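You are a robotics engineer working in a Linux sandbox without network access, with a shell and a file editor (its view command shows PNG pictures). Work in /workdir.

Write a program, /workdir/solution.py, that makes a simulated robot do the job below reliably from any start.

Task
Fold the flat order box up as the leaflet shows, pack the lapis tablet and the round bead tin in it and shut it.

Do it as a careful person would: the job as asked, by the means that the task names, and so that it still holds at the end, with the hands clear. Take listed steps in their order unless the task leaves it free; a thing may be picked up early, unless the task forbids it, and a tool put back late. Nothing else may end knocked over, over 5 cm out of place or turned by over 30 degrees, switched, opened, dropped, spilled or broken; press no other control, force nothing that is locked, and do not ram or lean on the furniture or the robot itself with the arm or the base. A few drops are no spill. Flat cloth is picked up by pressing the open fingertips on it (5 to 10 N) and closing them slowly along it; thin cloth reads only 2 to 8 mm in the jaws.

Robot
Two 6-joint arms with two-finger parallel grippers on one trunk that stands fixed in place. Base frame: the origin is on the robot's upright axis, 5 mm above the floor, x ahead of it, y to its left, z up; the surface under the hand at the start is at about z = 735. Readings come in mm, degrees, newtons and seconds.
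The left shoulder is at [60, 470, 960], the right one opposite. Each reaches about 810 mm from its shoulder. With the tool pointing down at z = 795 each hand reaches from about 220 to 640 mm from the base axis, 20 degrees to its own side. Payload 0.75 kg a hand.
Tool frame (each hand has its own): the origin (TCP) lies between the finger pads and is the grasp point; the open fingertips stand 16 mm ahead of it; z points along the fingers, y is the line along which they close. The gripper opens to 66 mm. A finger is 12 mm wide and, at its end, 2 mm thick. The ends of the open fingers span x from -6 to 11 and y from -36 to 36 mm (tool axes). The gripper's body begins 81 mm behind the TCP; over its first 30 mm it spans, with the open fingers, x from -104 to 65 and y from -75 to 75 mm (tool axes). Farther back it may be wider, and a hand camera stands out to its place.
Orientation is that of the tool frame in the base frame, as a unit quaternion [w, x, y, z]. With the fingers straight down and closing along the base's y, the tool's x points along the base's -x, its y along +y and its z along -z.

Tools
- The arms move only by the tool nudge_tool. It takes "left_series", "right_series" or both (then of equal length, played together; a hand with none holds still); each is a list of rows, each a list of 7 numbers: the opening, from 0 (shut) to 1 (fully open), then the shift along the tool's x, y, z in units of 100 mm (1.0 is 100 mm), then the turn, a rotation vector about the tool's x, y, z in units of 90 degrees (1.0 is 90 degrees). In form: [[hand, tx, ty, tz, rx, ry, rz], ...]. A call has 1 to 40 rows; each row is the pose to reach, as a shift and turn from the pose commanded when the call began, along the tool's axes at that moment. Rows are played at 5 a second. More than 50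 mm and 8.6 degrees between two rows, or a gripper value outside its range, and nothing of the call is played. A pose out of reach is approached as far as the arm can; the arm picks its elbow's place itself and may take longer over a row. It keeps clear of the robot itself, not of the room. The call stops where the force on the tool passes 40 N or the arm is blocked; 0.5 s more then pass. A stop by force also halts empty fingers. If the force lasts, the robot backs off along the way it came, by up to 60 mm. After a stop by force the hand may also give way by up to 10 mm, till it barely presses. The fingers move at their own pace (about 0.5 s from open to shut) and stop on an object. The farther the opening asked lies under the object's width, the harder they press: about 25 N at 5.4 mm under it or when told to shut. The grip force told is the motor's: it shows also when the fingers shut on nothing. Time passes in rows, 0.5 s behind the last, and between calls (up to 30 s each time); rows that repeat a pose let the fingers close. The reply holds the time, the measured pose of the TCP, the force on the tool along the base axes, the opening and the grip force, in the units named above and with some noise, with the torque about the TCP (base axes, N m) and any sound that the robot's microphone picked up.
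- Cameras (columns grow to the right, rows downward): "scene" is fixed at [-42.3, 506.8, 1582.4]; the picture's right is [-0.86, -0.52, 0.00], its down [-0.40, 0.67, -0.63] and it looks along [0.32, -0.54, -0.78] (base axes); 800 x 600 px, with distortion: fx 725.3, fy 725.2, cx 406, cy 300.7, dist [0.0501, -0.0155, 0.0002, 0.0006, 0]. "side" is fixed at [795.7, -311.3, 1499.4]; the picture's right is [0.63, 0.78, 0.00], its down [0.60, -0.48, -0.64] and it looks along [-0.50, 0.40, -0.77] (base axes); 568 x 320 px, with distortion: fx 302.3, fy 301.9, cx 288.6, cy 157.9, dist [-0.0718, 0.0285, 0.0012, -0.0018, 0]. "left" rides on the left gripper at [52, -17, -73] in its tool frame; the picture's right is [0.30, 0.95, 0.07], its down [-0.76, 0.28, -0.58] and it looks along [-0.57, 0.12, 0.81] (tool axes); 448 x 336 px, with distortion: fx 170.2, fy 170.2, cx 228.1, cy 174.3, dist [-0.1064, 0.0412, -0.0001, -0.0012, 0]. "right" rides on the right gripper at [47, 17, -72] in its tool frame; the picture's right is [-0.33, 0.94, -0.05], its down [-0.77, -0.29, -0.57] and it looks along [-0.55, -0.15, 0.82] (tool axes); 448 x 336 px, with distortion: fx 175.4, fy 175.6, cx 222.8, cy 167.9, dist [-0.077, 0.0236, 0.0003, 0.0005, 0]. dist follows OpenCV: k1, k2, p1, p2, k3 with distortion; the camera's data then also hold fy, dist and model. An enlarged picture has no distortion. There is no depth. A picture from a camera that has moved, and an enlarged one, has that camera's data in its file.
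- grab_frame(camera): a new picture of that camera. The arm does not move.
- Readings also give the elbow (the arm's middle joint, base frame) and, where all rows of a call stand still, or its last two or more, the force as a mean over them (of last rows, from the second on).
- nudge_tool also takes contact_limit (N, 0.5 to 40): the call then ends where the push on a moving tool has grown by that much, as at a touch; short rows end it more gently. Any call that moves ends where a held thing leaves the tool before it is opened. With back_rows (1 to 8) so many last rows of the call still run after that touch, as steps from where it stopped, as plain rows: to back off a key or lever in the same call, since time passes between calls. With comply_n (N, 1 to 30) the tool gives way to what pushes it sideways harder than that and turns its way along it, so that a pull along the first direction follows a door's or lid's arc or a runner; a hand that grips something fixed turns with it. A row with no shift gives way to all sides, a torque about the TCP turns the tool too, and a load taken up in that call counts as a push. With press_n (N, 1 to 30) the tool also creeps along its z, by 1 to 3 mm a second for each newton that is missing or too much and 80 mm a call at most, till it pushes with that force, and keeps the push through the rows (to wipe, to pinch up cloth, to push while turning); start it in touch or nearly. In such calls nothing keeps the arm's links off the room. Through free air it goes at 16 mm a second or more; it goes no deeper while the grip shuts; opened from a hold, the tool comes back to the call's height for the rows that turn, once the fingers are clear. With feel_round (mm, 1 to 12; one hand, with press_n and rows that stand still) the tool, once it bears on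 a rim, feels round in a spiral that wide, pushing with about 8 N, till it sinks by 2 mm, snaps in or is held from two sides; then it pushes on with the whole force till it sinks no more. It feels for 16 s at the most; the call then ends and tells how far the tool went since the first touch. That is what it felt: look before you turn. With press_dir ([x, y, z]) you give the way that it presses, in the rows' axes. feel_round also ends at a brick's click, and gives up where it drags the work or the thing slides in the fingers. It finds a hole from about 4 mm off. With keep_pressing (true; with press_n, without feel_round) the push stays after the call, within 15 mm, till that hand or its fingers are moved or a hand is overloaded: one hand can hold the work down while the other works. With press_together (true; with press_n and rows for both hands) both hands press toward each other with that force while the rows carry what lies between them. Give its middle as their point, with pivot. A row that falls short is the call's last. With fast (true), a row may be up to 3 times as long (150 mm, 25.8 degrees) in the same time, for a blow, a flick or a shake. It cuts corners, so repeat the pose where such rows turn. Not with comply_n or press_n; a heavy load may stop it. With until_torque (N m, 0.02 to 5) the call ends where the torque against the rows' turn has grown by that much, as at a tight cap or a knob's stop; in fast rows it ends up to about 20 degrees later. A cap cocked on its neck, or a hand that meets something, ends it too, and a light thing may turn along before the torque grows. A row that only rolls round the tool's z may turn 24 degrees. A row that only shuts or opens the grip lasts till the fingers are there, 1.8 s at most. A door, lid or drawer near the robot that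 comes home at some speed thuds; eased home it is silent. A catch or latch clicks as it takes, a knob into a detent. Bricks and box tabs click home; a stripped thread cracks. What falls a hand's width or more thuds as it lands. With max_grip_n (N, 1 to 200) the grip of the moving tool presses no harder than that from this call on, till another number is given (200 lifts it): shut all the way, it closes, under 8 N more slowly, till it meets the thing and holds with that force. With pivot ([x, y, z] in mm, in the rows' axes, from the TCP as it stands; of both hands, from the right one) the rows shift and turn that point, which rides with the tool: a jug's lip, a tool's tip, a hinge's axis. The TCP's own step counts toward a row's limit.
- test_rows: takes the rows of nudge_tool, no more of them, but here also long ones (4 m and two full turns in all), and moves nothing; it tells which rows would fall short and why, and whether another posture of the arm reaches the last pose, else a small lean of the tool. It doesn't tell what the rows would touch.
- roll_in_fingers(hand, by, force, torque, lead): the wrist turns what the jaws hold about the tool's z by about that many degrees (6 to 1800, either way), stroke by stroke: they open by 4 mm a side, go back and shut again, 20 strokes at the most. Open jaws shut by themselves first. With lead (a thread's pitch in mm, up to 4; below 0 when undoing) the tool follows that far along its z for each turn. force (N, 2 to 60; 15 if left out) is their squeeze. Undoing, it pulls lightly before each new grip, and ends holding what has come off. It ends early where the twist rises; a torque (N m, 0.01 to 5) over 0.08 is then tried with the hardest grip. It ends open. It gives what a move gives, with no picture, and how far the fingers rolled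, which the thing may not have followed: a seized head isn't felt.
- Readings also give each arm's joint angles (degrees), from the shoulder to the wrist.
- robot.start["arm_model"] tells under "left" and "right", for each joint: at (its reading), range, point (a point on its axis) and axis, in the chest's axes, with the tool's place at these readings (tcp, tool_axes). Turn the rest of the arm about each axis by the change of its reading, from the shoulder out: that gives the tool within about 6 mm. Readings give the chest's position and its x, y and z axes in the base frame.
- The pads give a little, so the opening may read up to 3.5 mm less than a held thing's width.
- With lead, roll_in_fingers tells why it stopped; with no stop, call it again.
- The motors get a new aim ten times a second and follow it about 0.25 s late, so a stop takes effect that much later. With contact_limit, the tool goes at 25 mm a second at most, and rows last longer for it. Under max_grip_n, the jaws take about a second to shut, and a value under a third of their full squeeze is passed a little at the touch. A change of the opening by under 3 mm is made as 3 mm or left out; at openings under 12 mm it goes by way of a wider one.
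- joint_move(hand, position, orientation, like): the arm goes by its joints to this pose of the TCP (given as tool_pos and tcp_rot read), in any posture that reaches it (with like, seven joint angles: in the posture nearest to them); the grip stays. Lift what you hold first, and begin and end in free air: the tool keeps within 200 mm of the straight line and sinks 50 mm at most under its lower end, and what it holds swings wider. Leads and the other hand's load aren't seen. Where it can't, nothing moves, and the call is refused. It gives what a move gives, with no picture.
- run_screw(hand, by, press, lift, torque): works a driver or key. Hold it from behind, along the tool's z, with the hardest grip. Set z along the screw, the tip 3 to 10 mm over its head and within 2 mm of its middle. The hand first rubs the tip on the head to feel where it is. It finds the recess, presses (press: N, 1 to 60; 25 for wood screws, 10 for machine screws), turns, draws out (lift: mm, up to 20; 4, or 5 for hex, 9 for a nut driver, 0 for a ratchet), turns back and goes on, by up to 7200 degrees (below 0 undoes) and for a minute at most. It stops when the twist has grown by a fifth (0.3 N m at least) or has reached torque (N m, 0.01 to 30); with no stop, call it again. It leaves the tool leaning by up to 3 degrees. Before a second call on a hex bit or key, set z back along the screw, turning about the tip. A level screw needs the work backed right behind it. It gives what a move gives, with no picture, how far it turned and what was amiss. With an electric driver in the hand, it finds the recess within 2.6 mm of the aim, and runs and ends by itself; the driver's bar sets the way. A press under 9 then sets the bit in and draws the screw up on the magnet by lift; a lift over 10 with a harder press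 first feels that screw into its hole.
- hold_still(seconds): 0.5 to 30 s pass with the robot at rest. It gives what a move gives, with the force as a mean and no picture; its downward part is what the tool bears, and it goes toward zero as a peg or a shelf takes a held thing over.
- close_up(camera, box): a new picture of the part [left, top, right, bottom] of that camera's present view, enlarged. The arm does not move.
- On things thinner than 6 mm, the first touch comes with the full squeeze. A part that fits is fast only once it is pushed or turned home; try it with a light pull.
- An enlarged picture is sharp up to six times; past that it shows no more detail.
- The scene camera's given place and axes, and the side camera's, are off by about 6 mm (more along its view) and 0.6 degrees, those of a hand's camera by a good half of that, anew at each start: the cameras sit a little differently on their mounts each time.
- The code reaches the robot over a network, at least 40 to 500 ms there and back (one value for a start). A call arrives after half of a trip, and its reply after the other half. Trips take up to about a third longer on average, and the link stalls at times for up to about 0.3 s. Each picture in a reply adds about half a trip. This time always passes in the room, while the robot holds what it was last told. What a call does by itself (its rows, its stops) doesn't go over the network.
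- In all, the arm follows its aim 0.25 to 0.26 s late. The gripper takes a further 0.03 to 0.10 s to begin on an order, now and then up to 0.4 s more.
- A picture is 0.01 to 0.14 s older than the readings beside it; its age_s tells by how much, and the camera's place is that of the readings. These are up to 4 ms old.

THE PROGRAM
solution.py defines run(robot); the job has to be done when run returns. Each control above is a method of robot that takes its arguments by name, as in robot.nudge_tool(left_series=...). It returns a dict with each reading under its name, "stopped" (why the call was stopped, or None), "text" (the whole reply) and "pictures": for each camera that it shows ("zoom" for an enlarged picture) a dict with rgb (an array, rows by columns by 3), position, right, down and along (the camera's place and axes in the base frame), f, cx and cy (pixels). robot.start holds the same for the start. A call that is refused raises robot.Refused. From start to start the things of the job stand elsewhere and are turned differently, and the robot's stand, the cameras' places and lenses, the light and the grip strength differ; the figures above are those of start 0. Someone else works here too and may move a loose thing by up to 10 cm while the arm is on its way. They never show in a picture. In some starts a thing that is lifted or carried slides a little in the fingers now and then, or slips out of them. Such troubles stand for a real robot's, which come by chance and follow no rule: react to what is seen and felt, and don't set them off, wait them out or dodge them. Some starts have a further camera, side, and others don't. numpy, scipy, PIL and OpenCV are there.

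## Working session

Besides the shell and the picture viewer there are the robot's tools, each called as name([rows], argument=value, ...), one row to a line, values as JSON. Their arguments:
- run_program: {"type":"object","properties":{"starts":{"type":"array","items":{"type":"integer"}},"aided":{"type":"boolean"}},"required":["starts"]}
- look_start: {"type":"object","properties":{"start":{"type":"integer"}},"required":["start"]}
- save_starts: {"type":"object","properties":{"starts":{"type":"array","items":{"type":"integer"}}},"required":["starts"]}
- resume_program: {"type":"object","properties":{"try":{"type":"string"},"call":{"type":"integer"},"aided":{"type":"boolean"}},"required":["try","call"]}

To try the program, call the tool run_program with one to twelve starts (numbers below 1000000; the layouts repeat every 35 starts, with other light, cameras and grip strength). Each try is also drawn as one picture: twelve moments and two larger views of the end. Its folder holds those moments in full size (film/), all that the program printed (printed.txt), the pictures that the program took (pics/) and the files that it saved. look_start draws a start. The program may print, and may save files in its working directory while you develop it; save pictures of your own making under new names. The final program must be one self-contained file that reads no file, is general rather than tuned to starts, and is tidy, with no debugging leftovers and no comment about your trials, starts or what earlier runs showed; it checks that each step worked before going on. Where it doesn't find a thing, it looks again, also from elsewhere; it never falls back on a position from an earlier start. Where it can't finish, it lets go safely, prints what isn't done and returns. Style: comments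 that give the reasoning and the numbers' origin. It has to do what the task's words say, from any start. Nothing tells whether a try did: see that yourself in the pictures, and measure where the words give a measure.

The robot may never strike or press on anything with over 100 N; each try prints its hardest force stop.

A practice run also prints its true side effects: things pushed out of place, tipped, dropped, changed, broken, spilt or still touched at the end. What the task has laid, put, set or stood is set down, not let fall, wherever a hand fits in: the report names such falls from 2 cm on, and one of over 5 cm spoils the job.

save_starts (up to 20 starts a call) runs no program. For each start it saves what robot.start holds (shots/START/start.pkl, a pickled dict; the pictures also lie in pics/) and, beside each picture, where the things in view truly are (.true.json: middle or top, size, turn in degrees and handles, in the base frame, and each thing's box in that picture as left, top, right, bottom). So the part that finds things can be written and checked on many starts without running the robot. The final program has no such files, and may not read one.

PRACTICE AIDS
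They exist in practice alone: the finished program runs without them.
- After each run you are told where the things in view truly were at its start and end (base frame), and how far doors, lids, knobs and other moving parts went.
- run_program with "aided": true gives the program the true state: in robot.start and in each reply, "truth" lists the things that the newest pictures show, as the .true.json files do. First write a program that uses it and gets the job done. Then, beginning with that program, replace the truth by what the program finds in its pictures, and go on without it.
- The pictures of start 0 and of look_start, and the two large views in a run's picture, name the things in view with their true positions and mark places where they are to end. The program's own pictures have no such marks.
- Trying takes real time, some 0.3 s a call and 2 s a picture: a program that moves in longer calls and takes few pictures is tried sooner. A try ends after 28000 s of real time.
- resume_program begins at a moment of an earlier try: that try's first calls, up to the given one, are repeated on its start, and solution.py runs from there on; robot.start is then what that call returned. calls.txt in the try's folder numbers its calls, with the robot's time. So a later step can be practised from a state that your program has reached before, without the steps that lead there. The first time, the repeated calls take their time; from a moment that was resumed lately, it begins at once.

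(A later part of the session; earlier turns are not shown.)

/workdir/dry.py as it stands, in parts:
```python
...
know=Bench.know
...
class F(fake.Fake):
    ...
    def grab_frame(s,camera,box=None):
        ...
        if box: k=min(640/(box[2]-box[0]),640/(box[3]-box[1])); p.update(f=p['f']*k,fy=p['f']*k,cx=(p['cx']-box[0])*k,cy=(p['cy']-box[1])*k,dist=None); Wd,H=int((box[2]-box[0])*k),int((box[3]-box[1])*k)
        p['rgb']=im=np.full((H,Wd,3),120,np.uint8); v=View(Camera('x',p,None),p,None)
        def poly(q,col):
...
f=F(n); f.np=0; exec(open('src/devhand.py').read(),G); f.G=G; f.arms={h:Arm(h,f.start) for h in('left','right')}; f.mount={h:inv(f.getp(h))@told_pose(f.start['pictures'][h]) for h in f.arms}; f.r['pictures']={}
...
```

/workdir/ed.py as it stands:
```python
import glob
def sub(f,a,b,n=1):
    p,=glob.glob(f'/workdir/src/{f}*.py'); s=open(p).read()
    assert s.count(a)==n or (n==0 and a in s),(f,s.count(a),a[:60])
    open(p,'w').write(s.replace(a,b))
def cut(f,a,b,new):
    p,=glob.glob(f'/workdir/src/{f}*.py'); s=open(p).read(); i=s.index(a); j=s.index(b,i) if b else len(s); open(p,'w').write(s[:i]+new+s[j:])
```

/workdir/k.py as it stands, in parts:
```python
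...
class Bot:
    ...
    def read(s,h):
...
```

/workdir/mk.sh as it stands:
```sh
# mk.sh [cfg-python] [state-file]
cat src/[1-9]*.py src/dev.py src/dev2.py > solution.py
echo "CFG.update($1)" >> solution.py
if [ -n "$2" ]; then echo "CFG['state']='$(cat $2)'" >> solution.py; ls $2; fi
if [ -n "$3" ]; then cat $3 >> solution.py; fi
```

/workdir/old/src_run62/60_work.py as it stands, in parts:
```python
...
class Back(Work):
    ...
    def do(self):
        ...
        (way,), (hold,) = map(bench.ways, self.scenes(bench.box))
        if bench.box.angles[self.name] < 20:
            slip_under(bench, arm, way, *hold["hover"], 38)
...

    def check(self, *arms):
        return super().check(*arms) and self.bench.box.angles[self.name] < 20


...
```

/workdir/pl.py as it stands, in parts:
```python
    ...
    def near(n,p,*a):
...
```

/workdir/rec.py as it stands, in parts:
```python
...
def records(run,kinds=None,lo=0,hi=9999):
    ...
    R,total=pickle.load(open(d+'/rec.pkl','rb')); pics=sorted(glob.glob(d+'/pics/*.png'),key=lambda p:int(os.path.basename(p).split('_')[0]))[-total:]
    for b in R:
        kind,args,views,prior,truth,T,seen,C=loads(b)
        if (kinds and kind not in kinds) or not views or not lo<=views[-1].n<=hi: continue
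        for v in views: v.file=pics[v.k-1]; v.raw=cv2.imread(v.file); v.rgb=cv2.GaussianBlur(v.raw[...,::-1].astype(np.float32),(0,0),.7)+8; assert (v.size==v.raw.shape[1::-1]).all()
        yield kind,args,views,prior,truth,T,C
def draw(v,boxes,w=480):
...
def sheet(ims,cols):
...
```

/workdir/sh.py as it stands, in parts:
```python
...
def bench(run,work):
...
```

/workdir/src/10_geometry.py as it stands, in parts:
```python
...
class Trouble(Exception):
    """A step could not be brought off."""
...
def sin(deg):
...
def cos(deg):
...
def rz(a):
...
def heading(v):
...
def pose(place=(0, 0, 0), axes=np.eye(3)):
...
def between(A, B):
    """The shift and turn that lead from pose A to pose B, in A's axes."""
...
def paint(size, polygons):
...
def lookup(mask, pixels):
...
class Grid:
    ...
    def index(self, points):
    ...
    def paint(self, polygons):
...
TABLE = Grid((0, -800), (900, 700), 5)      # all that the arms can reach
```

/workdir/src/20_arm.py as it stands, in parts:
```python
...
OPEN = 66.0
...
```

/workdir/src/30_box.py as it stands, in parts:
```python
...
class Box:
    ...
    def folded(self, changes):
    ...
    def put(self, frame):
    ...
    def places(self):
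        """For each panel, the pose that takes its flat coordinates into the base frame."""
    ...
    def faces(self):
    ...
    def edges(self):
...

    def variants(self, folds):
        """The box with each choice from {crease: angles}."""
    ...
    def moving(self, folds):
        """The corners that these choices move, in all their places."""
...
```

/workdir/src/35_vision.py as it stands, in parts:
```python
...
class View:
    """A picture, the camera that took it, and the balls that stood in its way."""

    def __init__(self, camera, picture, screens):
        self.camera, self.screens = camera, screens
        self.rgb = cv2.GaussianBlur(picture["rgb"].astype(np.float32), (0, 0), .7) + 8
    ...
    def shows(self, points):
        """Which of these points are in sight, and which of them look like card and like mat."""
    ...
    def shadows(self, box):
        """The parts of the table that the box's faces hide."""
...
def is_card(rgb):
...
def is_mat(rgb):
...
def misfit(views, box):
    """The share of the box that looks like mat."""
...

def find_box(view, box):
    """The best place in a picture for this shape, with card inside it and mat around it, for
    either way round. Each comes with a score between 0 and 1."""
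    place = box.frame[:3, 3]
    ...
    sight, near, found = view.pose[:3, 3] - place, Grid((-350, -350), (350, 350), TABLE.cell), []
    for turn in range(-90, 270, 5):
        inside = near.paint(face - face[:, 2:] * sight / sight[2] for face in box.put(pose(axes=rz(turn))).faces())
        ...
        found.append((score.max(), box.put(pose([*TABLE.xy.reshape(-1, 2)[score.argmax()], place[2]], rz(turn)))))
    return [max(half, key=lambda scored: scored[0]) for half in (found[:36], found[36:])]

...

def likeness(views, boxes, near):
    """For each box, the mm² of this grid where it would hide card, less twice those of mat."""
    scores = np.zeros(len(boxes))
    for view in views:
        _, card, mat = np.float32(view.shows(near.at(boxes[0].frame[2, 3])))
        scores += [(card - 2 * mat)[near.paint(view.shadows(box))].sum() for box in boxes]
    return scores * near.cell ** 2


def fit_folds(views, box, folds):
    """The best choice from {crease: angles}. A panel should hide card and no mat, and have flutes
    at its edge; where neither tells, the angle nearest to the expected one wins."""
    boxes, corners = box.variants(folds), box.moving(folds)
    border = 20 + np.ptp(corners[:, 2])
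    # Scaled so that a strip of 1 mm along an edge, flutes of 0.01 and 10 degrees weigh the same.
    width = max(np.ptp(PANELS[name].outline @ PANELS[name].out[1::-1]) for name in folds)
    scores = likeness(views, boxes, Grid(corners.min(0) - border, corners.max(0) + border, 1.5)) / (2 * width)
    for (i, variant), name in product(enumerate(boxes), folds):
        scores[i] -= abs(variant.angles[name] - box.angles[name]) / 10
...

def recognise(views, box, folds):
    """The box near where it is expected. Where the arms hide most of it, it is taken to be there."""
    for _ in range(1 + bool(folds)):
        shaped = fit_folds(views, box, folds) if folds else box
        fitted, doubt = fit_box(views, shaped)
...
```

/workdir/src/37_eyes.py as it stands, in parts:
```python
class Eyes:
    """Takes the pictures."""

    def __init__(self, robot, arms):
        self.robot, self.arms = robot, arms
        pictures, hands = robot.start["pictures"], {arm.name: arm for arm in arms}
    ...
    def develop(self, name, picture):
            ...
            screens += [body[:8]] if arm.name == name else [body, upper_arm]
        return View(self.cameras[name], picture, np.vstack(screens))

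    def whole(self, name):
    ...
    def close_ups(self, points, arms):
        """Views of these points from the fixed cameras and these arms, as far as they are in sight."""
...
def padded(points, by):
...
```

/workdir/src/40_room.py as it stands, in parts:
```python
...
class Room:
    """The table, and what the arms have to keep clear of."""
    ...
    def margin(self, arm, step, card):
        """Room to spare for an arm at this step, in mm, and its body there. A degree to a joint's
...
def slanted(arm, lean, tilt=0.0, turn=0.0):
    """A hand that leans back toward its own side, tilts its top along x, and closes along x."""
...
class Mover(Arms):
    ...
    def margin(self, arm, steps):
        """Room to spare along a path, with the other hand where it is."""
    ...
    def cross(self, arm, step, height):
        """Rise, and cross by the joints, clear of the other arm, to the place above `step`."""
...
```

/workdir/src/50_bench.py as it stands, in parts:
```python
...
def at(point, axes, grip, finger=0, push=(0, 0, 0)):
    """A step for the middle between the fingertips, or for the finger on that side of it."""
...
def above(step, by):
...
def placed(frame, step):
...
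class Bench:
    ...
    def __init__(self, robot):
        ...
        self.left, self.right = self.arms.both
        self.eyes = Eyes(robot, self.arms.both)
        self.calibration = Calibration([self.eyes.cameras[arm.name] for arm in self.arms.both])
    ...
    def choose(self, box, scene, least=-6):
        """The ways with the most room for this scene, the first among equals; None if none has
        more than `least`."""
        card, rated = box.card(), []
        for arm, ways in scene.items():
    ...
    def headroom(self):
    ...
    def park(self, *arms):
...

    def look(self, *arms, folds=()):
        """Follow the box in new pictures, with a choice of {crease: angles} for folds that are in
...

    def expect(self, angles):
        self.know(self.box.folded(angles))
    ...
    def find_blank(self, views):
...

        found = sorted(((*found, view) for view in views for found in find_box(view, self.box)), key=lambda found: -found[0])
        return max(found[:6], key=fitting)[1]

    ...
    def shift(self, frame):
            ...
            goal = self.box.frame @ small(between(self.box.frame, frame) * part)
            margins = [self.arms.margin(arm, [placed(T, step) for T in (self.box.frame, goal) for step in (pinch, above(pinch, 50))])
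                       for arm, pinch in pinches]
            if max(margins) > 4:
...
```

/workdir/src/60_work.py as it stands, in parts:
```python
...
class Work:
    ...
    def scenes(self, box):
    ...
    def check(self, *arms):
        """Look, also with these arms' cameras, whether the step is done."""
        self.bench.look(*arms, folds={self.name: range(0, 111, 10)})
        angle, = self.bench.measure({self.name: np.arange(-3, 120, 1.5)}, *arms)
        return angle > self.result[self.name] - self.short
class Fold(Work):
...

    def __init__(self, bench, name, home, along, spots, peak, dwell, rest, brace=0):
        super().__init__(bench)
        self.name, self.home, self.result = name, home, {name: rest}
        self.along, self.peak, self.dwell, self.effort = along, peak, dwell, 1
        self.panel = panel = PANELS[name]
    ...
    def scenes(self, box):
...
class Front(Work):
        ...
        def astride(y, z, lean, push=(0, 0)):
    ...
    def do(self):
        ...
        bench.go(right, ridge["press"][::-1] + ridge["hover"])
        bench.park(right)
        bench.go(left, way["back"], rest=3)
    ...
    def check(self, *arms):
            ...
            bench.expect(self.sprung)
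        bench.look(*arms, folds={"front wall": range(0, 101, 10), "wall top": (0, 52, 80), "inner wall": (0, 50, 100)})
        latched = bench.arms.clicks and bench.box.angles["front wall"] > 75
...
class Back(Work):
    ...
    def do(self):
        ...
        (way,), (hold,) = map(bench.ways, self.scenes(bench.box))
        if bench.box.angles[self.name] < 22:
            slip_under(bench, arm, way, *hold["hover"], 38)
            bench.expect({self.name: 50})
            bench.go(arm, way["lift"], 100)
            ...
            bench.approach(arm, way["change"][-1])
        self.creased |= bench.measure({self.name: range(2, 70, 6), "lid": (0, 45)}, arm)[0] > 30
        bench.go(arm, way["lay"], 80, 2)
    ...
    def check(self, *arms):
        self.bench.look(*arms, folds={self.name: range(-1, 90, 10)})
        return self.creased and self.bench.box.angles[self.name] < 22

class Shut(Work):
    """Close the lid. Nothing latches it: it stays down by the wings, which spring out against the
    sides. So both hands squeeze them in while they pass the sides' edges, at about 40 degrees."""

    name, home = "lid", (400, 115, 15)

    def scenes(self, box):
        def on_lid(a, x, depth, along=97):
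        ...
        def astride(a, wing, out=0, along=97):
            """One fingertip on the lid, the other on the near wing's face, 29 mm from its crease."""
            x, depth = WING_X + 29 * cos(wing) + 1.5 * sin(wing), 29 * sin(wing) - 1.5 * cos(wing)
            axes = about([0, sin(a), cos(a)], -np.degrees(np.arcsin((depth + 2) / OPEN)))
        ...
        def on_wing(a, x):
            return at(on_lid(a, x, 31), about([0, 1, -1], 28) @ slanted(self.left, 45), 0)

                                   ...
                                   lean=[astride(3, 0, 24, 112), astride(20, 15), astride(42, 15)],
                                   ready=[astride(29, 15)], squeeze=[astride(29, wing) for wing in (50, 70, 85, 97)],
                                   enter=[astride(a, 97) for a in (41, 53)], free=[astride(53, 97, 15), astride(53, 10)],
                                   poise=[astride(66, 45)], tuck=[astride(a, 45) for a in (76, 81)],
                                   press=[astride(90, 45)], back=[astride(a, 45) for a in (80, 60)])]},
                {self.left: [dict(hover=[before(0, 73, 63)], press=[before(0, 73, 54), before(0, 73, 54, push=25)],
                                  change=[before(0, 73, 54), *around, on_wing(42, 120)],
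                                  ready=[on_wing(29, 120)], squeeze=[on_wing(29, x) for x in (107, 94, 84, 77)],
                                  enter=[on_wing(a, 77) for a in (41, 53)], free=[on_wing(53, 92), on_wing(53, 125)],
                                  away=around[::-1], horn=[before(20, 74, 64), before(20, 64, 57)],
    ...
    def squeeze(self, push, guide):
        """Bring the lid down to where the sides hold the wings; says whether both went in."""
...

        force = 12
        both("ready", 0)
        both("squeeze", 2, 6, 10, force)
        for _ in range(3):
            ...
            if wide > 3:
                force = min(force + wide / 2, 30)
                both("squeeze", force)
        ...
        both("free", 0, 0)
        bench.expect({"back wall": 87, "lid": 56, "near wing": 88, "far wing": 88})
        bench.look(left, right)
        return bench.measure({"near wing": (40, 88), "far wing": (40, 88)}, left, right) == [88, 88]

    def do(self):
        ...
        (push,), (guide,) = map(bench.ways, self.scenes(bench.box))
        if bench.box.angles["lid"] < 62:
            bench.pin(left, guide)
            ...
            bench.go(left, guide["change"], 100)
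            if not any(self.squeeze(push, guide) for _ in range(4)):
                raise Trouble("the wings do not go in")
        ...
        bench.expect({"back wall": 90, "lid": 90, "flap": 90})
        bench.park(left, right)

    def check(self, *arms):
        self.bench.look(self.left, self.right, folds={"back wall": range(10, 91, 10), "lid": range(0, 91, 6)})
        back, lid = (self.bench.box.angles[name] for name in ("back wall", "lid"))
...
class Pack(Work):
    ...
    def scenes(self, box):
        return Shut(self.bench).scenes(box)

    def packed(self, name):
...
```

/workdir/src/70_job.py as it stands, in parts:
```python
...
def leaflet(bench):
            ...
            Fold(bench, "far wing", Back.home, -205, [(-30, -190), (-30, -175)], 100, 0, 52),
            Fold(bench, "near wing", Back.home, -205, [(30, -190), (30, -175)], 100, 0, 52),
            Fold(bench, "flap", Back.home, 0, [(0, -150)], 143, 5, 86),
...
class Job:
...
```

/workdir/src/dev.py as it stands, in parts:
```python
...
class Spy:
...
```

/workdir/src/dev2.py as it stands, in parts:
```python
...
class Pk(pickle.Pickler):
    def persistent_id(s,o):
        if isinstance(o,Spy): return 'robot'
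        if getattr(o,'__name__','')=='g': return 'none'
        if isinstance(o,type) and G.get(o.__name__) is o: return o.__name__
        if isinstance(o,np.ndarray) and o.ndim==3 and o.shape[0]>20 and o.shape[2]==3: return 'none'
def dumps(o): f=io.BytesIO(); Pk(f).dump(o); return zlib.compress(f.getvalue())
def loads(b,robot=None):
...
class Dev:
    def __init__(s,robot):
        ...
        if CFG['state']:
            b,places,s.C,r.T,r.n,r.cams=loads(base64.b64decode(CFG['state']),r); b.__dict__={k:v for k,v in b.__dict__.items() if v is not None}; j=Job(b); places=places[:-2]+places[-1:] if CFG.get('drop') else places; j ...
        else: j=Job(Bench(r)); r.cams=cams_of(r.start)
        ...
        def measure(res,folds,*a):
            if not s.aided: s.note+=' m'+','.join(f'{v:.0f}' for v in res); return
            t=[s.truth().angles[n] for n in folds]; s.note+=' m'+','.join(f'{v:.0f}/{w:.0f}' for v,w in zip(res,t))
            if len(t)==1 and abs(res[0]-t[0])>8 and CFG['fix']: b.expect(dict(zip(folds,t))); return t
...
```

View /workdir/tmp/m.jpg

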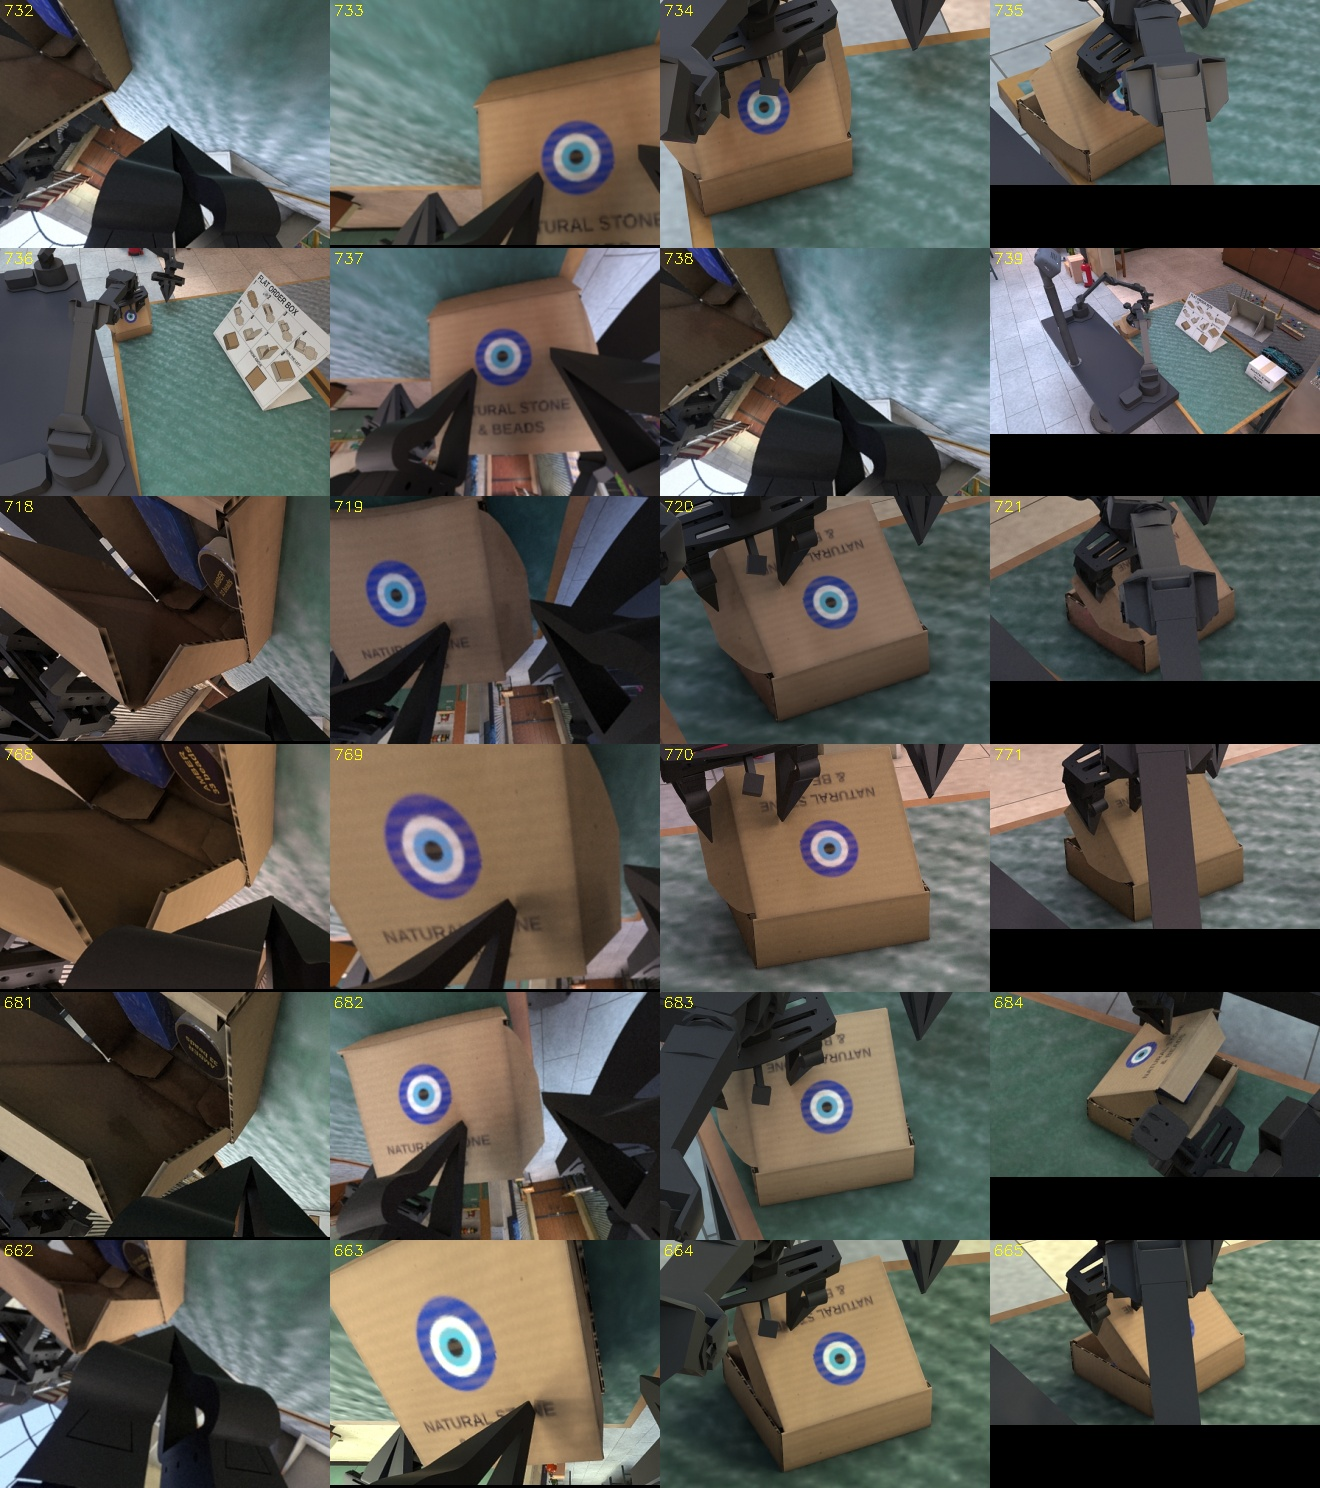

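```bash
cd /workdir
grep -h '^ [0-9]' runs/061*/out.txt runs/062_start13/out.txt | tail -32 | cut -c1-150 | grep -E "Bk|Lid|Rw|Lw"
```

```text
 610 Rs90 Ls90 Rf90 Lf90 Rb86 Lb87 F90 T79 I100 Bk14 Rw48 Lw50 Fl86 [-2 -1 0] |l[1 76 51] e[-1 3 -3] w0 F[2 0 5]
 624 Rb89 Bk85 Lid8 [0 -1 0] |r[-52 -55 183] e[2 0 -2] w66 F[-5 -6 1]
 627 Bk90 Lid43 [0 -1 0] |r[-69 -10 120] e[3 0 -1] w66 F[-4 -10 0]
 633 Lid33 [0 0 0] |l[121 -3 126] e[1 -1 7] w0 F[-2 0 -3] |r[-73 -29 134] e[0 0 0] w66 F[6 9 -1]
 636 Bk87 Rw116 Lw124 [2 2 -4] |l[65 -3 122] e[-11 -2 3] w0 F[16 -1 0] |r[-36 -25 132] e[10 -2 4] w66 F[-12 -12 2]
 639 Lb95 Lid60 Rw120 Lw115 Fl91 [1 0 -2] |l[64 23 82] e[-11 0 -1] w0 F[8 4 2] |r[-31 -1 107] e[16 -9 10] w66 F[-10 -11 8]
 642 Lid55 Rw87 Lw88 Fl87 [-6 4 -1] |l[132 18 87] e[1 -1 4] w0 F[-10 2 1] |r[-64 -3 109] e[3 1 2] w66 F[-5 -10 0]
 652 Bk90 Lid63 [-5 6 -2] |r[-62 9 83] e[1 2 2] w66 F[1 1 5]
 658 Lid71 Fl123 [-1 9 -4] |r[-62 11 70] e[5 3 14] w65 F[-6 -15 11]
 661 Lid78 Fl95 [-1 8 -4] |l[13 92 72] e[-1 0 2] w0 F[5 -3 -3]
 664 Lid91 Fl89 [-1 8 -4] |r[-66 8 42] e[1 1 2] w66 F[1 2 4]
 667 Bk87 Lid94 [-1 9 -4] |r[-66 -3 91] e[0 -1 1] w66 F[4 9 -4]
```

```bash
cd /workdir && export OMP_NUM_THREADS=1 OPENBLAS_NUM_THREADS=1 && cp -r src old/src_run66 && python3 - <<'E'
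from ed import *
# shapes instead of a product
cut('30','    def variants(self, folds):',None,'''    def moving(self, shapes):
        """The corners that differ among these shapes, in all their places."""
        corners = np.array([np.vstack(self.folded(shape).faces()) for shape in shapes])
        return corners[:, np.ptp(corners, axis=0).max(1) > 1].reshape(-1, 3)


def any_of(choices):
    """The shapes, each a {crease: angle}, that can be chosen from {crease: angles}."""
    return [dict(zip(choices, angles)) for angles in product(*choices.values())]


''')
sub('35','''    """A picture, the camera that took it, and the balls that stood in its way."""

    def __init__(self, camera, picture, screens):
        self.camera, self.screens = camera, screens''','''    """A picture of the room, the camera that took it, and the balls that stood in its way."""

    def __init__(self, camera, picture, room, screens):
        self.camera, self.room, self.screens = camera, room, screens''')
sub('35','''def find_box(view, box):
    """The best place in a picture for this shape, with card inside it and mat around it, for
    either way round. Each comes with a score between 0 and 1."""''','''def find_box(view, box, turns):
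    """The best place in a picture for this shape, with card inside it and mat around it, after
    its score between 0 and 1."""''')
sub('35',"for turn in range(-90, 270, 5):","for turn in turns:")
sub('35',"return [max(half, key=lambda scored: scored[0]) for half in (found[:36], found[36:])]","return max(found, key=lambda scored: scored[0])")
sub('35','''where it would hide card, less twice those of mat."""''','''where it would hide card, less twice those of mat.
    Beyond the mat, wood and floor look like card, so that does not count."""''')
sub('35','''        scores += [(card - 2''','''        card *= lookup(view.room.to_edge, TABLE.index(near.xy)) > 3
        scores += [(card - 2''')
sub('35','''def fit_folds(views, box, folds):
    """The best choice from {crease: angles}. A''','''def fit_shape(views, box, shapes):
    """The box in the best of these shapes. A''')
sub('35',"boxes, corners = box.variants(folds), box.moving(folds)","boxes, corners = [box.folded(shape) for shape in shapes], box.moving(shapes)")
sub('35',"[1::-1]) for name in folds)","[1::-1]) for name in shapes[0])")
sub('35',"product(enumerate(boxes), folds)","product(enumerate(boxes), shapes[0])")
sub('35',"def recognise(views, box, folds):","def recognise(views, box, shapes):")
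sub('35',"bool(folds)","bool(shapes)")
sub('35',"fit_folds(views, box, folds) if folds else box","fit_shape(views, box, shapes) if shapes else box")
sub('37','''    def __init__(self, robot, arms):
        self.robot, self.arms = robot, arms''','''    def __init__(self, robot, room, arms):
        self.robot, self.room, self.arms = robot, room, arms''')
sub('37',"picture, np.vstack(screens))","picture, self.room, np.vstack(screens))")
sub('50',"Eyes(robot, self.arms.both)","Eyes(robot, self.room, self.arms.both)")
cut('50','    def look(self','    def expect','''    def look(self, *arms, shapes=()):
        """Follow the box in new pictures, with a choice of shapes if that is in doubt. If it is
        not near where it was, search the table."""
        views = self.eyes.close_ups(padded(np.vstack([self.box.folded(shape).edges() for shape in [{}, *shapes]]), 30), arms)
        box = recognise(views, self.box, shapes)
        if misfit(views, box) > .02:
            views, turns = [self.eyes.whole(name) for name in self.eyes.cameras], heading(box.frame[:, 0]) + np.arange(-50, 51, 5)
            found = sorted((find_box(view, self.box, turns) for view in views), key=lambda found: -found[0])
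            boxes = [recognise(views, guess, shapes) for _, guess in found[:3]] + [box]
            box = boxes[likeness(views, boxes, TABLE).argmax()]
            if misfit(views, box) > .06:
                raise Trouble("the box is not to be seen")
        self.know(box)

    def measure(self, shapes, *arms):
        """See, enlarged, which of these shapes the box has; gives its angles."""
        views = self.eyes.close_ups(padded(self.box.moving(shapes), 20), arms)
        self.know(fit_shape(views, self.box, shapes))
        return [self.box.angles[name] for name in shapes[0]]

''')
sub('50','''        found = sorted(((*found, view) for view in views for found in find_box(view, self.box)), key=lambda found: -found[0])
        return max(found[:6], key=fitting)[1]''','''        found = [(*find_box(view, self.box, range(first, first + 180, 5)), view) for view in views for first in (-90, 90)]
        return max(sorted(found, key=lambda found: -found[0])[:6], key=fitting)[1]''')
sub('50','''        more than `least`."""
        card, rated = box.card(), []''','''        more than `least`. A raised lid is no obstacle: it is what the hands work on."""
        card, rated = box.folded({"back wall": 0, "lid": 0}).card(), []''')
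sub('50','''            margins = [self.arms.margin(arm, [placed(T, step) for T in (self.box.frame, goal) for step in (pinch, above(pinch, 50))])
                       for arm, pinch in pinches]''','''            ends = [(T, self.box.put(T).card()) for T in (self.box.frame, goal)]
            margins = [min(self.room.margin(arm, placed(T, above(pinch, up)), card)[0] for T, card in ends for up in (0, 50))
                       for arm, pinch in pinches]''')
sub('60',"folds={self.name: range(0, 111, 10)})","shapes=any_of({self.name: range(0, 111, 10)}))")
sub('60',"measure({self.name: np.arange(-3, 120, 1.5)}, *arms)","measure(any_of({self.name: np.arange(-3, 120, 1.5)}), *arms)")
sub('60','''folds={"front wall": range(0, 101, 10), "wall top": (0, 52, 80), "inner wall": (0, 50, 100)})''','''shapes=any_of({"front wall": range(0, 101, 10), "wall top": (0, 52, 80), "inner wall": (0, 50, 100)}))''')
sub('60','''bench.measure({self.name: range(2, 70, 6), "lid": (0, 45)}, arm)[0] > 30''','''bench.measure(any_of({self.name: range(2, 70, 6), "lid": (0, 35)}), arm)[0] > 19''')
sub('60',"folds={self.name: range(-1, 90, 10)})","shapes=any_of({self.name: range(2, 70, 7)}))")
sub('60',"self.bench.box.angles[self.name] < 22","self.bench.box.angles[self.name] < 20")
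sub('60',"if bench.box.angles[self.name] < 22:","if bench.box.angles[self.name] < 20:")
sub('60',"bench.expect({self.name: 50})","bench.expect({self.name: 32})")
# shut
sub('60','''So both hands squeeze them in while they pass the sides' edges, at about 40 degrees."""

    name, home = "lid", (400, 115, 15)''','''So both hands squeeze them in well before they reach the sides' edges, at 38 degrees."""

    name, home = "lid", (385, 135, 15)''')
sub('60',"29 mm from its crease","31 mm from its crease")
sub('60',"WING_X + 29 * cos(wing) + 1.5 * sin(wing), 29 * sin(wing)","WING_X + 31 * cos(wing) + 1.5 * sin(wing), 31 * sin(wing)")
sub('60',"return at(on_lid(a, x, 31), about","return at(on_lid(a, x, np.interp(x, (85, 105), (35, 30))), about")
sub('60','''ready=[astride(29, 15)], squeeze=[astride(29, wing) for wing in (50, 70, 85, 97)],
                                   enter=[astride(a, 97) for a in (41, 53)], free=[astride(53, 97, 15), astride(53, 10)],''','''ready=[astride(18, 15)], squeeze=[astride(18, wing) for wing in (50, 70, 85, 102)],
                                   enter=[astride(a, 102) for a in (36, 53)], free=[astride(53, 97, 15), astride(53, 10)],''')
sub('60',"press=[astride(90, 45)],","press=[astride(90, 45)._replace(push=-6 * Z)],")
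sub('60','''ready=[on_wing(29, 120)], squeeze=[on_wing(29, x) for x in (107, 94, 84, 77)],
                                  enter=[on_wing(a, 77) for a in (41, 53)],''','''ready=[on_wing(18, 120)], squeeze=[on_wing(18, x) for x in (107, 94, 84, 73)],
                                  enter=[on_wing(a, 73) for a in (36, 53)],''')
sub('60',"force = 12\n","force = 10\n")
sub('60','both("squeeze", 2, 6, 10, force)','both("squeeze", 2, 5, 8, force)')
sub('60',"min(force + wide / 2, 30)","min(force + wide / 2, 20)")
sub('60','''        bench.look(left, right)
        return bench.measure({"near wing": (40, 88), "far wing": (40, 88)}, left, right) == [88, 88]''','''        wings = any_of({"near wing": (40, 88), "far wing": (40, 88)})
        bench.look(left, right, shapes=wings)
        return bench.measure(wings, left, right) == [88, 88]''')
sub('60','''            if not any(self.squeeze(push, guide) for _ in range(4)):''','''            if not any(self.squeeze(push, guide) for _ in range(2)):''')
sub('60','''        if bench.box.angles["lid"] < 62:''','''        if bench.box.angles["lid"] < 45:''')
sub('60','''        self.bench.look(self.left, self.right, folds={"back wall": range(10, 91, 10), "lid": range(0, 91, 6)})''','''        sprung = any_of({"back wall": range(10, 85, 9), "lid": range(0, 40, 9), "near wing": [48], "far wing": [52]})
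        caught = any_of({"back wall": [89], "lid": range(48, 91, 3), "near wing": [88], "far wing": [88]})
        self.bench.look(self.left, self.right, shapes=sprung + caught)''')
sub('60',"def __init__(self, bench, name, home, along, spots, peak, dwell, rest, brace=0):","def __init__(self, bench, name, home, along, spots, peak, dwell, rest, brace=0, effort=1):")
sub('60',"along, peak, dwell, 1","along, peak, dwell, effort")
sub('70',"[(30, -190), (30, -175)], 100, 0, 52)","[(30, -190), (30, -175)], 100, 0, 52, effort=1.15)")
sub('dev2',"t=[s.truth().angles[n] for n in folds]","folds=folds[0]; t=[s.truth().angles[n] for n in folds]")
sub('dev2',"j=Job(b); places=","b.eyes.room=b.room; j=Job(b); places=")
sub('dev2',"j.places=dict(zip(j.todo,places))","j.places=dict(zip(j.todo,places)); CFG.get('replan') and j.plan()")
sub('dev2',"        if isinstance(o,Spy): return 'robot'","        if isinstance(o,Spy): return 'robot'\n        if isinstance(o,Room) and s.light: return 'none'")
sub('dev2',"def dumps(o): f=io.BytesIO(); Pk(f).dump(o);","def dumps(o): f=io.BytesIO(); p=Pk(f); p.light=isinstance(o[0],str); p.dump(o);")
E
sed -i "s/View(Camera('x',p,None),p,None)/View(Camera('x',p,None),p,None,None)/" dry.py
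python3 - <<'E'
s=open('/workdir/rec.py').read()
s=s.replace("    for b in R:\n","    f=glob.glob(d+'/*.b64'); room=loads(base64.b64decode(open(f[0]).read()))[0].room if f else Room()\n    for b in R:\n").replace("for v in views: v.file=","for v in views: v.room=room; v.file=")
open('/workdir/rec.py','w').write(s)
E
cat > t9.py <<'E'
from rec import *
S=any_of({"back wall": range(10, 85, 9), "lid": range(0, 40, 9), "near wing": [48], "far wing": [52]})+any_of({"back wall": [89], "lid": range(48, 91, 3), "near wing": [88], "far wing": [88]})
for run in sys.argv[1:]:
  print(run,end=': ')
  for k,a,V,p,t,T,C in list(r for r in records(run,['look'],600) if r[1] and 'lid' in (r[1][0] if isinstance(r[1][0],dict) else r[1][0][0]) and r[4])[:3]:
      V=V[:4]; p=p.folded(S[-1]).put(t.frame@pose([6,-6,0],rz(5))); t0=time.time(); b=recognise(V,p,S); print(V[-1].n,I([t.angles[n] for n in S[0]][:2]),I([b.angles[n] for n in S[0]][:2]),I(between(t.frame,b.frame)[[0,1,5]]),round(misfit(V,b),3),end='; ')
  print(round(time.time()-t0,1))
E
grep -n "folds\|variants" src/[1-9]*.py; python3 t9.py 066_start{1,3,5,49,11,19,43}
```

```text
src/35_vision.py:200:    """The box's place and folds, near the given ones, that best fit its outline in all views, and
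066_start1: 747 [46 21] [55 10] [0 1 0] 0.015; 780 [ 8 31] [10 29] [1 1 0] 0.0; 811 [ 9 30] [17 21] [0 1 1] 0.014; 1.6
066_start3: 751 [48 29] [48 28] [0 0 0] 0.013; 812 [89 90] [91 87] [2 2 0] 0.013; 1.6
066_start5: 799 [47 26] [82 36] [-1  3  0] 0.002; 904 [46 26] [45 27] [0 3 0] 0.0; 954 [90 86] [82  9] [0 4 0] 0.023; 1.5
066_start49: 696 [82 25] [65  1] [-1 19  0] 0.018; 760 [79 32] [65 10] [ 0 18  0] 0.034; 788 [48 32] [53 27] [-1  1  0] 0.002; 1.6
066_start11: 835 [90 86] [92 83] [0 2 0] 0.001; 1.7
066_start19: 682 [89 89] [90 87] [-1  2  0] 0.016; 1.7
066_start43: 798 [87 76] [89 74] [ 0 -1  0] 0.006; 808 [87 76] [88 74] [0 0 0] 0.006; 826 [86 78] [87 77] [-1  0  0] 0.007; 1.7
```

```bash
cd /workdir && export OMP_NUM_THREADS=1 OPENBLAS_NUM_THREADS=1 && cat > t10.py <<'E'
from rec import *
ims=[]
for run,n in eval(sys.argv[1]):
  for k,a,V,p,t,T,C in records(run,['look'],n,n):
    V=V[:4]; ims+=[draw(v,[t] if t else [],260) for v in V]
    for v in V:
        rgb=np.moveaxis(v.rgb*v.camera.gain,-1,0); v.raw=np.uint8(np.dstack([0*rgb[0],is_mat(rgb)*160,is_card(rgb)*200])); ims.append(draw(v,[],260))
sheet(ims,4)
E
python3 t10.py "[('066_start5',954)]"
```

```text
(no output)
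```

View /workdir/tmp/m.jpg

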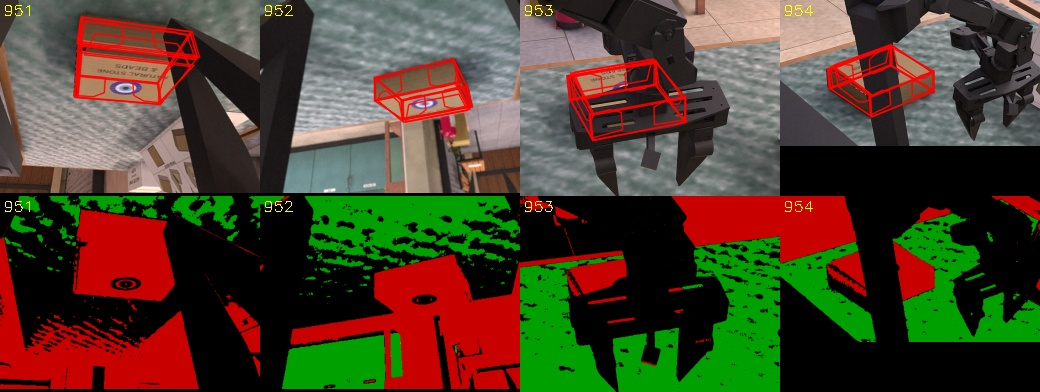

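```bash
cd /workdir && export OMP_NUM_THREADS=1 OPENBLAS_NUM_THREADS=1 && python3 - <<'E'
from ed import *
cut('35','def likeness','def fit_shape','''def likeness(views, boxes, near):
    """For each box, the mm² of this grid where it would hide card, less twice those of mat. Wood
    and floor beyond the mat look like card, and so may the mat's glare in a flat view."""
    scores, points = np.zeros(len(boxes)), near.at(boxes[0].frame[2, 3])
    for view in views:
        _, card, mat = np.float32(view.shows(points))
        sight = view.pose[:3, 3] - points
        card *= (lookup(view.room.to_edge, TABLE.index(points)) > 3) & (sight[..., 2] > sin(25) * norm(sight, axis=-1))
        scores += [(card - 2 * mat)[near.paint(view.shadows(box))].sum() for box in boxes]
    return scores * near.cell ** 2


''')
sub('50','''    def expect(self, angles):''','''    def overlook(self):
        """Bring the left hand's camera steeply over the box, higher than its lid can stand."""
        self.arms.cross(self.left, at(self.box.frame[:3, 3] + [-60, 120, 225], slanted(self.left, -5), OPEN), self.headroom())

    def expect(self, angles):''')
sub('60','''        self.bench.look(self.left, self.right, shapes=sprung + caught)''','''        self.bench.overlook()
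        self.bench.look(self.left, self.right, shapes=sprung + caught)''')
sub('60',"bench.park(left, right)","bench.park(right)")
E
python3 t9.py 066_start{5,49}; cat > t11.py <<'E'
from rec import *
E={}
for run in sys.argv[1:]:
  for k,a,V,p,t,T,C in records(run,['measure']):
      S=any_of(a[0]) if isinstance(a[0],dict) else a[0]; b=fit_shape(V,p,S)
      for n in S[0]: E.setdefault(n.split()[-1]+str(len(S[0])),[]).append(b.angles[n]-t.angles[n])
print({n:I(np.percentile(e,(0,10,50,90,100))).tolist() for n,e in E.items()})
E
python3 t11.py 066_start{1,3,5,49,11,19,43} & cat why2.py | cut -c1-200; cat > w2.py <<'E'
from sh import *
(B,*_),n=bench('066_start49','lid'); B.room=B.arms.room=Room(); B.room.table=B.box.frame[2,3]; w=Shut(B)
for x,y in((400,115),(385,135),(370,135),(370,160),(355,150),(385,170)):
    print((x,y),*[f"{t}:"+'/'.join(str(int(B.choose(b,s,-99).margin)) for s in w.scenes(b)) for t in(-10,0,10,20,30) for b in [B.box.put(pose([x,y,B.room.table],rz(t)))]])
E
python3 w2.py; wait
```

```text
066_start5: 799 [47 26] [46 27] [-1  3  0] 0.0; 904 [46 26] [45 27] [0 3 0] 0.0; 954 [90 86] [89 90] [0 5 0] 0.0; 1.8
066_start49: 696 [82 25] [65  1] [-1 19  0] 0.018; 760 [79 32] [88 90] [ 1 17  0] 0.027; 788 [48 32] [53 27] [-1  1  0] 0.002; 1.7
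# why2.py run state : margins of the options of that state's first work
from rec import *
def load(run,st):
    b,places,*_=loads(base64.b64decode(open(glob.glob(f'runs/{run}/st_{st}*.b64')[0]).read())); j=Job(b); j.todo=j.todo[-len(places):]; j.places=dict(zip(j.todo,places)); return j,b
def parts(b,arm,step,card):
    s=b.room; q=arm.solve(step.pose); body=arm.body(q,step.grip); x,_,z,radius=body.T
    deck=np.hypot(np.maximum(x-DECK_FRONT,0),np.maximum(z-DECK_TOP,0))+np.minimum(np.maximum(x-DECK_FRONT,z-DECK_TOP),0); q=q-arm.offset
    return np.array([2*(arm.slack(q)-5),2*(q[4]-10),(deck-radius).min(),(s.from_leaflet(body[:,:3])-radius).min(),2*(z-radius-s.table)[8:].min(),4*((cdist(body[8:,:3],card)-radius[8:,None]).min()+3)])
N=['lim','sing','deck','leaf','tab','card']
def show(b,box,scene,arm):
    ch=b.choose(box,scene); other=[bd for a,bd in zip(scene,ch.bodies) if a is not arm]; o=[]
    for i,way in enumerate(scene[arm]):
        P=[parts(b,arm,placed(box.frame,st),box.card()) for st in sum(way.values(),[above(st,80-st.pose[2,3]) for st in way.get('hover',[])])]
        m=np.min([p for p,_ in P],0); h=hands_margin(np.vstack([x for _,x in P]),other[0]) if other else 99
        o.append(f"{'*' if any(way is w for w in ch.ways) else ''}{i}:{N[m.argmin()]}{m.min():.0f}"+(f"/h{h:.0f}" if h<20 else ''))
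    print(f'm{ch.margin:.0f}',*o)
if __name__=='__main__':
    j,b=load(*sys.argv[1:3]); w=j.todo[0]
    for sc in w.scenes(b.box):
        for arm in sc: show(b,b.box.put(j.places[w]),sc,arm)
(400, 115) -10:0/-29 0:15/-29 10:20/17 20:20/20 30:20/8
(385, 135) -10:-27/-29 0:6/6 10:18/20 20:20/20 30:20/9
(370, 135) -10:-27/-29 0:9/15 10:20/20 20:20/20 30:20/7
(370, 160) -10:-27/-3 0:-27/18 10:-1/20 20:11/20 30:13/12
(355, 150) -10:-27/5 0:2/20 10:10/20 20:14/20 30:20/8
(385, 170) -10:-27/-29 0:-27/12 10:-27/20 20:-27/20 30:-27/16
{'side1': [-2, -1, 0, 4, 6], 'ear1': [-8, -1, 0, 2, 4], 'wall2': [-4, -4, 2, 2, 2], 'lid2': [0, 0, 0, 0, 0], 'wing1': [-3, -2, 1, 4, 6], 'flap1': [1, 2, 3, 4, 4], 'wing2': [-7, 0, 2, 39, 52]}
```

```bash
cd /workdir && export OMP_NUM_THREADS=1 OPENBLAS_NUM_THREADS=1 && python3 - <<'E'
from ed import *
sub('60','"lid", (385, 135, 15)','"lid", (372, 132, 18)')
sub('60','''        return Shut(self.bench).scenes(box)
''','''        """Those of shutting, where the left hand must also reach a box that has been turned a little."""
        right, left = Shut(self.bench).scenes(box)
        way, = left[self.left]
        return [right, {self.left: [dict(way, turned=[placed(pose(axes=rz(-8)), *way["ready"])])]}]
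''')
E
bash mk.sh "fix=0"; python3 dry.py 3 2>&1 | tail -3 | cut -c1-900 | tail -c 300; (python3 pl.py "range(20)" 1 > tmp/pl.txt 2>&1 &) ; bash mk.sh "fix=0,film=['lid'],split=2,finger=1,focus=(0,0,60)" runs/066_start1/st_lid_705.b64
```

```text
1101012025 m87  | 177 Rs: to[411 11]0 m88  | 205 Rb: m90  | 232 Lb: m100  | 259 Rf: m80  | 286 Lf: m80  | 334 F:  | 362 Bk FAILED: m2,35  | 374 Bk FAILED:  | 399 Bk: m32,0  | 427 Lw: m57  | 469 Rw: to[404 112]0 m57  | 497 Fl: m90  | 559 packing: to[371 132]18  | 608 Lid: m88,88  | end 0 s cpu 70 | 
runs/066_start1/st_lid_705.b64
```

resume_program(try="066_start1", call=705, aided=true)

```text
start 1: the program ran to its end; ended at 1174 s after 193 calls; force stops 0; side effects: none; picture: runs/067_start1/film.png
truly, at the start (base frame, mm): flat order box middle [481.0, -258.0, 739.0], turned 162.0 degrees; lapis tablet middle [558.0, -57.0, 746.0], turned -32.0 degrees; flat order box inside top [480.0, -260.0, 740.0], turned 162.0 degrees; round bead tin middle [342.0, 140.0, 746.0], turned 107.0 degrees; flat order box right side middle [380.0, -226.0, 739.0], turned to -0.0 degrees (shut 90.0, open 0.0); flat order box right front ear middle [412.0, -128.0, 739.0], turned to -0.0 degrees (shut 90.0, open 0.0); flat order box right back ear middle [350.0, -321.0, 739.0], turned to 0.0 degrees (shut 90.0, open 0.0); flat order box front wall middle [512.0, -162.0, 739.0], turned to -0.0 degrees (shut 90.0, open 0.0); flat order box back wall middle [450.0, -354.0, 739.0], turned to -0.0 degrees (shut 90.0, open 0.0); flat order box wall top middle [520.0, -136.0, 739.0], turned to -0.0 degrees (shut 90.0, open 0.0); flat order box inner wall middle [528.0, -111.0, 739.0], turned to 0.0 degrees (shut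 90.0, open 0.0); flat order box right lid wing middle [329.0, -419.0, 739.0], turned to 0.0 degrees (shut 90.0, open 0.0); flat order box left side middle [581.0, -291.0, 739.0], turned to -0.0 degrees (shut 90.0, open 0.0); flat order box lid middle [421.0, -445.0, 739.0], turned to 0.0 degrees (shut 90.0, open 0.0); flat order box left front ear middle [613.0, -193.0, 739.0], turned to -0.0 degrees (shut 90.0, open 0.0); flat order box left back ear middle [551.0, -386.0, 739.0], turned to 0.0 degrees (shut 90.0, open 0.0)
truly, at the end (base frame, mm): flat order box middle [389.0, 121.0, 739.0], turned -171.0 degrees; lapis tablet middle [360.0, 113.0, 749.0], turned -82.0 degrees; flat order box inside top [389.0, 119.0, 740.0], turned -171.0 degrees; round bead tin middle [426.0, 120.0, 749.0], turned 117.0 degrees; flat order box wall top middle [378.0, 193.0, 788.0], turned to 79.2 degrees (shut 90.0, open 0.0); flat order box front wall middle [378.0, 196.0, 763.0], turned to 89.5 degrees (shut 90.0, open 0.0); flat order box inner wall middle [379.0, 189.0, 764.0], turned to 99.8 degrees (shut 90.0, open 0.0); flat order box lid flap middle [379.0, 186.0, 761.0], turned to 87.0 degrees (shut 90.0, open 0.0); flat order box left front ear middle [430.0, 201.0, 763.0], turned to 89.6 degrees (shut 90.0, open 0.0); flat order box lid middle [390.0, 115.0, 784.0], turned to 93.2 degrees (shut 90.0, open 0.0); flat order box right side middle [309.0, 108.0, 763.0], turned to 91.1 degrees (shut 90.0, open 0.0); flat order box right lid wing middle [313.0, 106.0, 765.0], turned to 88.0 degrees (shut 90.0, open 0.0); flat order box left lid wing middle [466.0, 129.0, 765.0], turned to 87.8 degrees (shut 90.0, open 0.0); flat order box left side middle [470.0, 133.0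, 763.0], turned to 89.7 degrees (shut 90.0, open 0.0); flat order box right back ear middle [346.0, 42.0, 762.0], turned to 94.4 degrees (shut 90.0, open 0.0); flat order box back wall middle [401.0, 45.0, 763.0], turned to 89.5 degrees (shut 90.0, open 0.0)
truly, parts that move: flat order box right side turns from 90 (shut) to 0 (open) degrees: -0 at the start, -0 to 138.9 on the way, 91.1 at the end; flat order box right front ear turns from 90 (shut) to 0 (open) degrees: -0 at the start, -9.1 to 167.1 on the way, 89.6 at the end; flat order box right back ear turns from 90 (shut) to 0 (open) degrees: 0 at the start, -9.1 to 169.2 on the way, 94.4 at the end; flat order box front wall turns from 90 (shut) to 0 (open) degrees: -0 at the start, -0 to 90.5 on the way, 89.5 at the end; flat order box back wall turns from 90 (shut) to 0 (open) degrees: -0 at the start, -1.2 to 91.8 on the way, 89.5 at the end; flat order box wall top turns from 90 (shut) to 0 (open) degrees: -0 at the start, -0 to 97.2 on the way, 79.2 at the end; flat order box inner wall turns from 90 (shut) to 0 (open) degrees: 0 at the start, 0 to 107.7 on the way, 99.8 at the end; flat order box right lid wing turns from 90 (shut) to 0 (open) degrees: 0 at the start, 0 to 113.1 on the way, 88 at the end
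```

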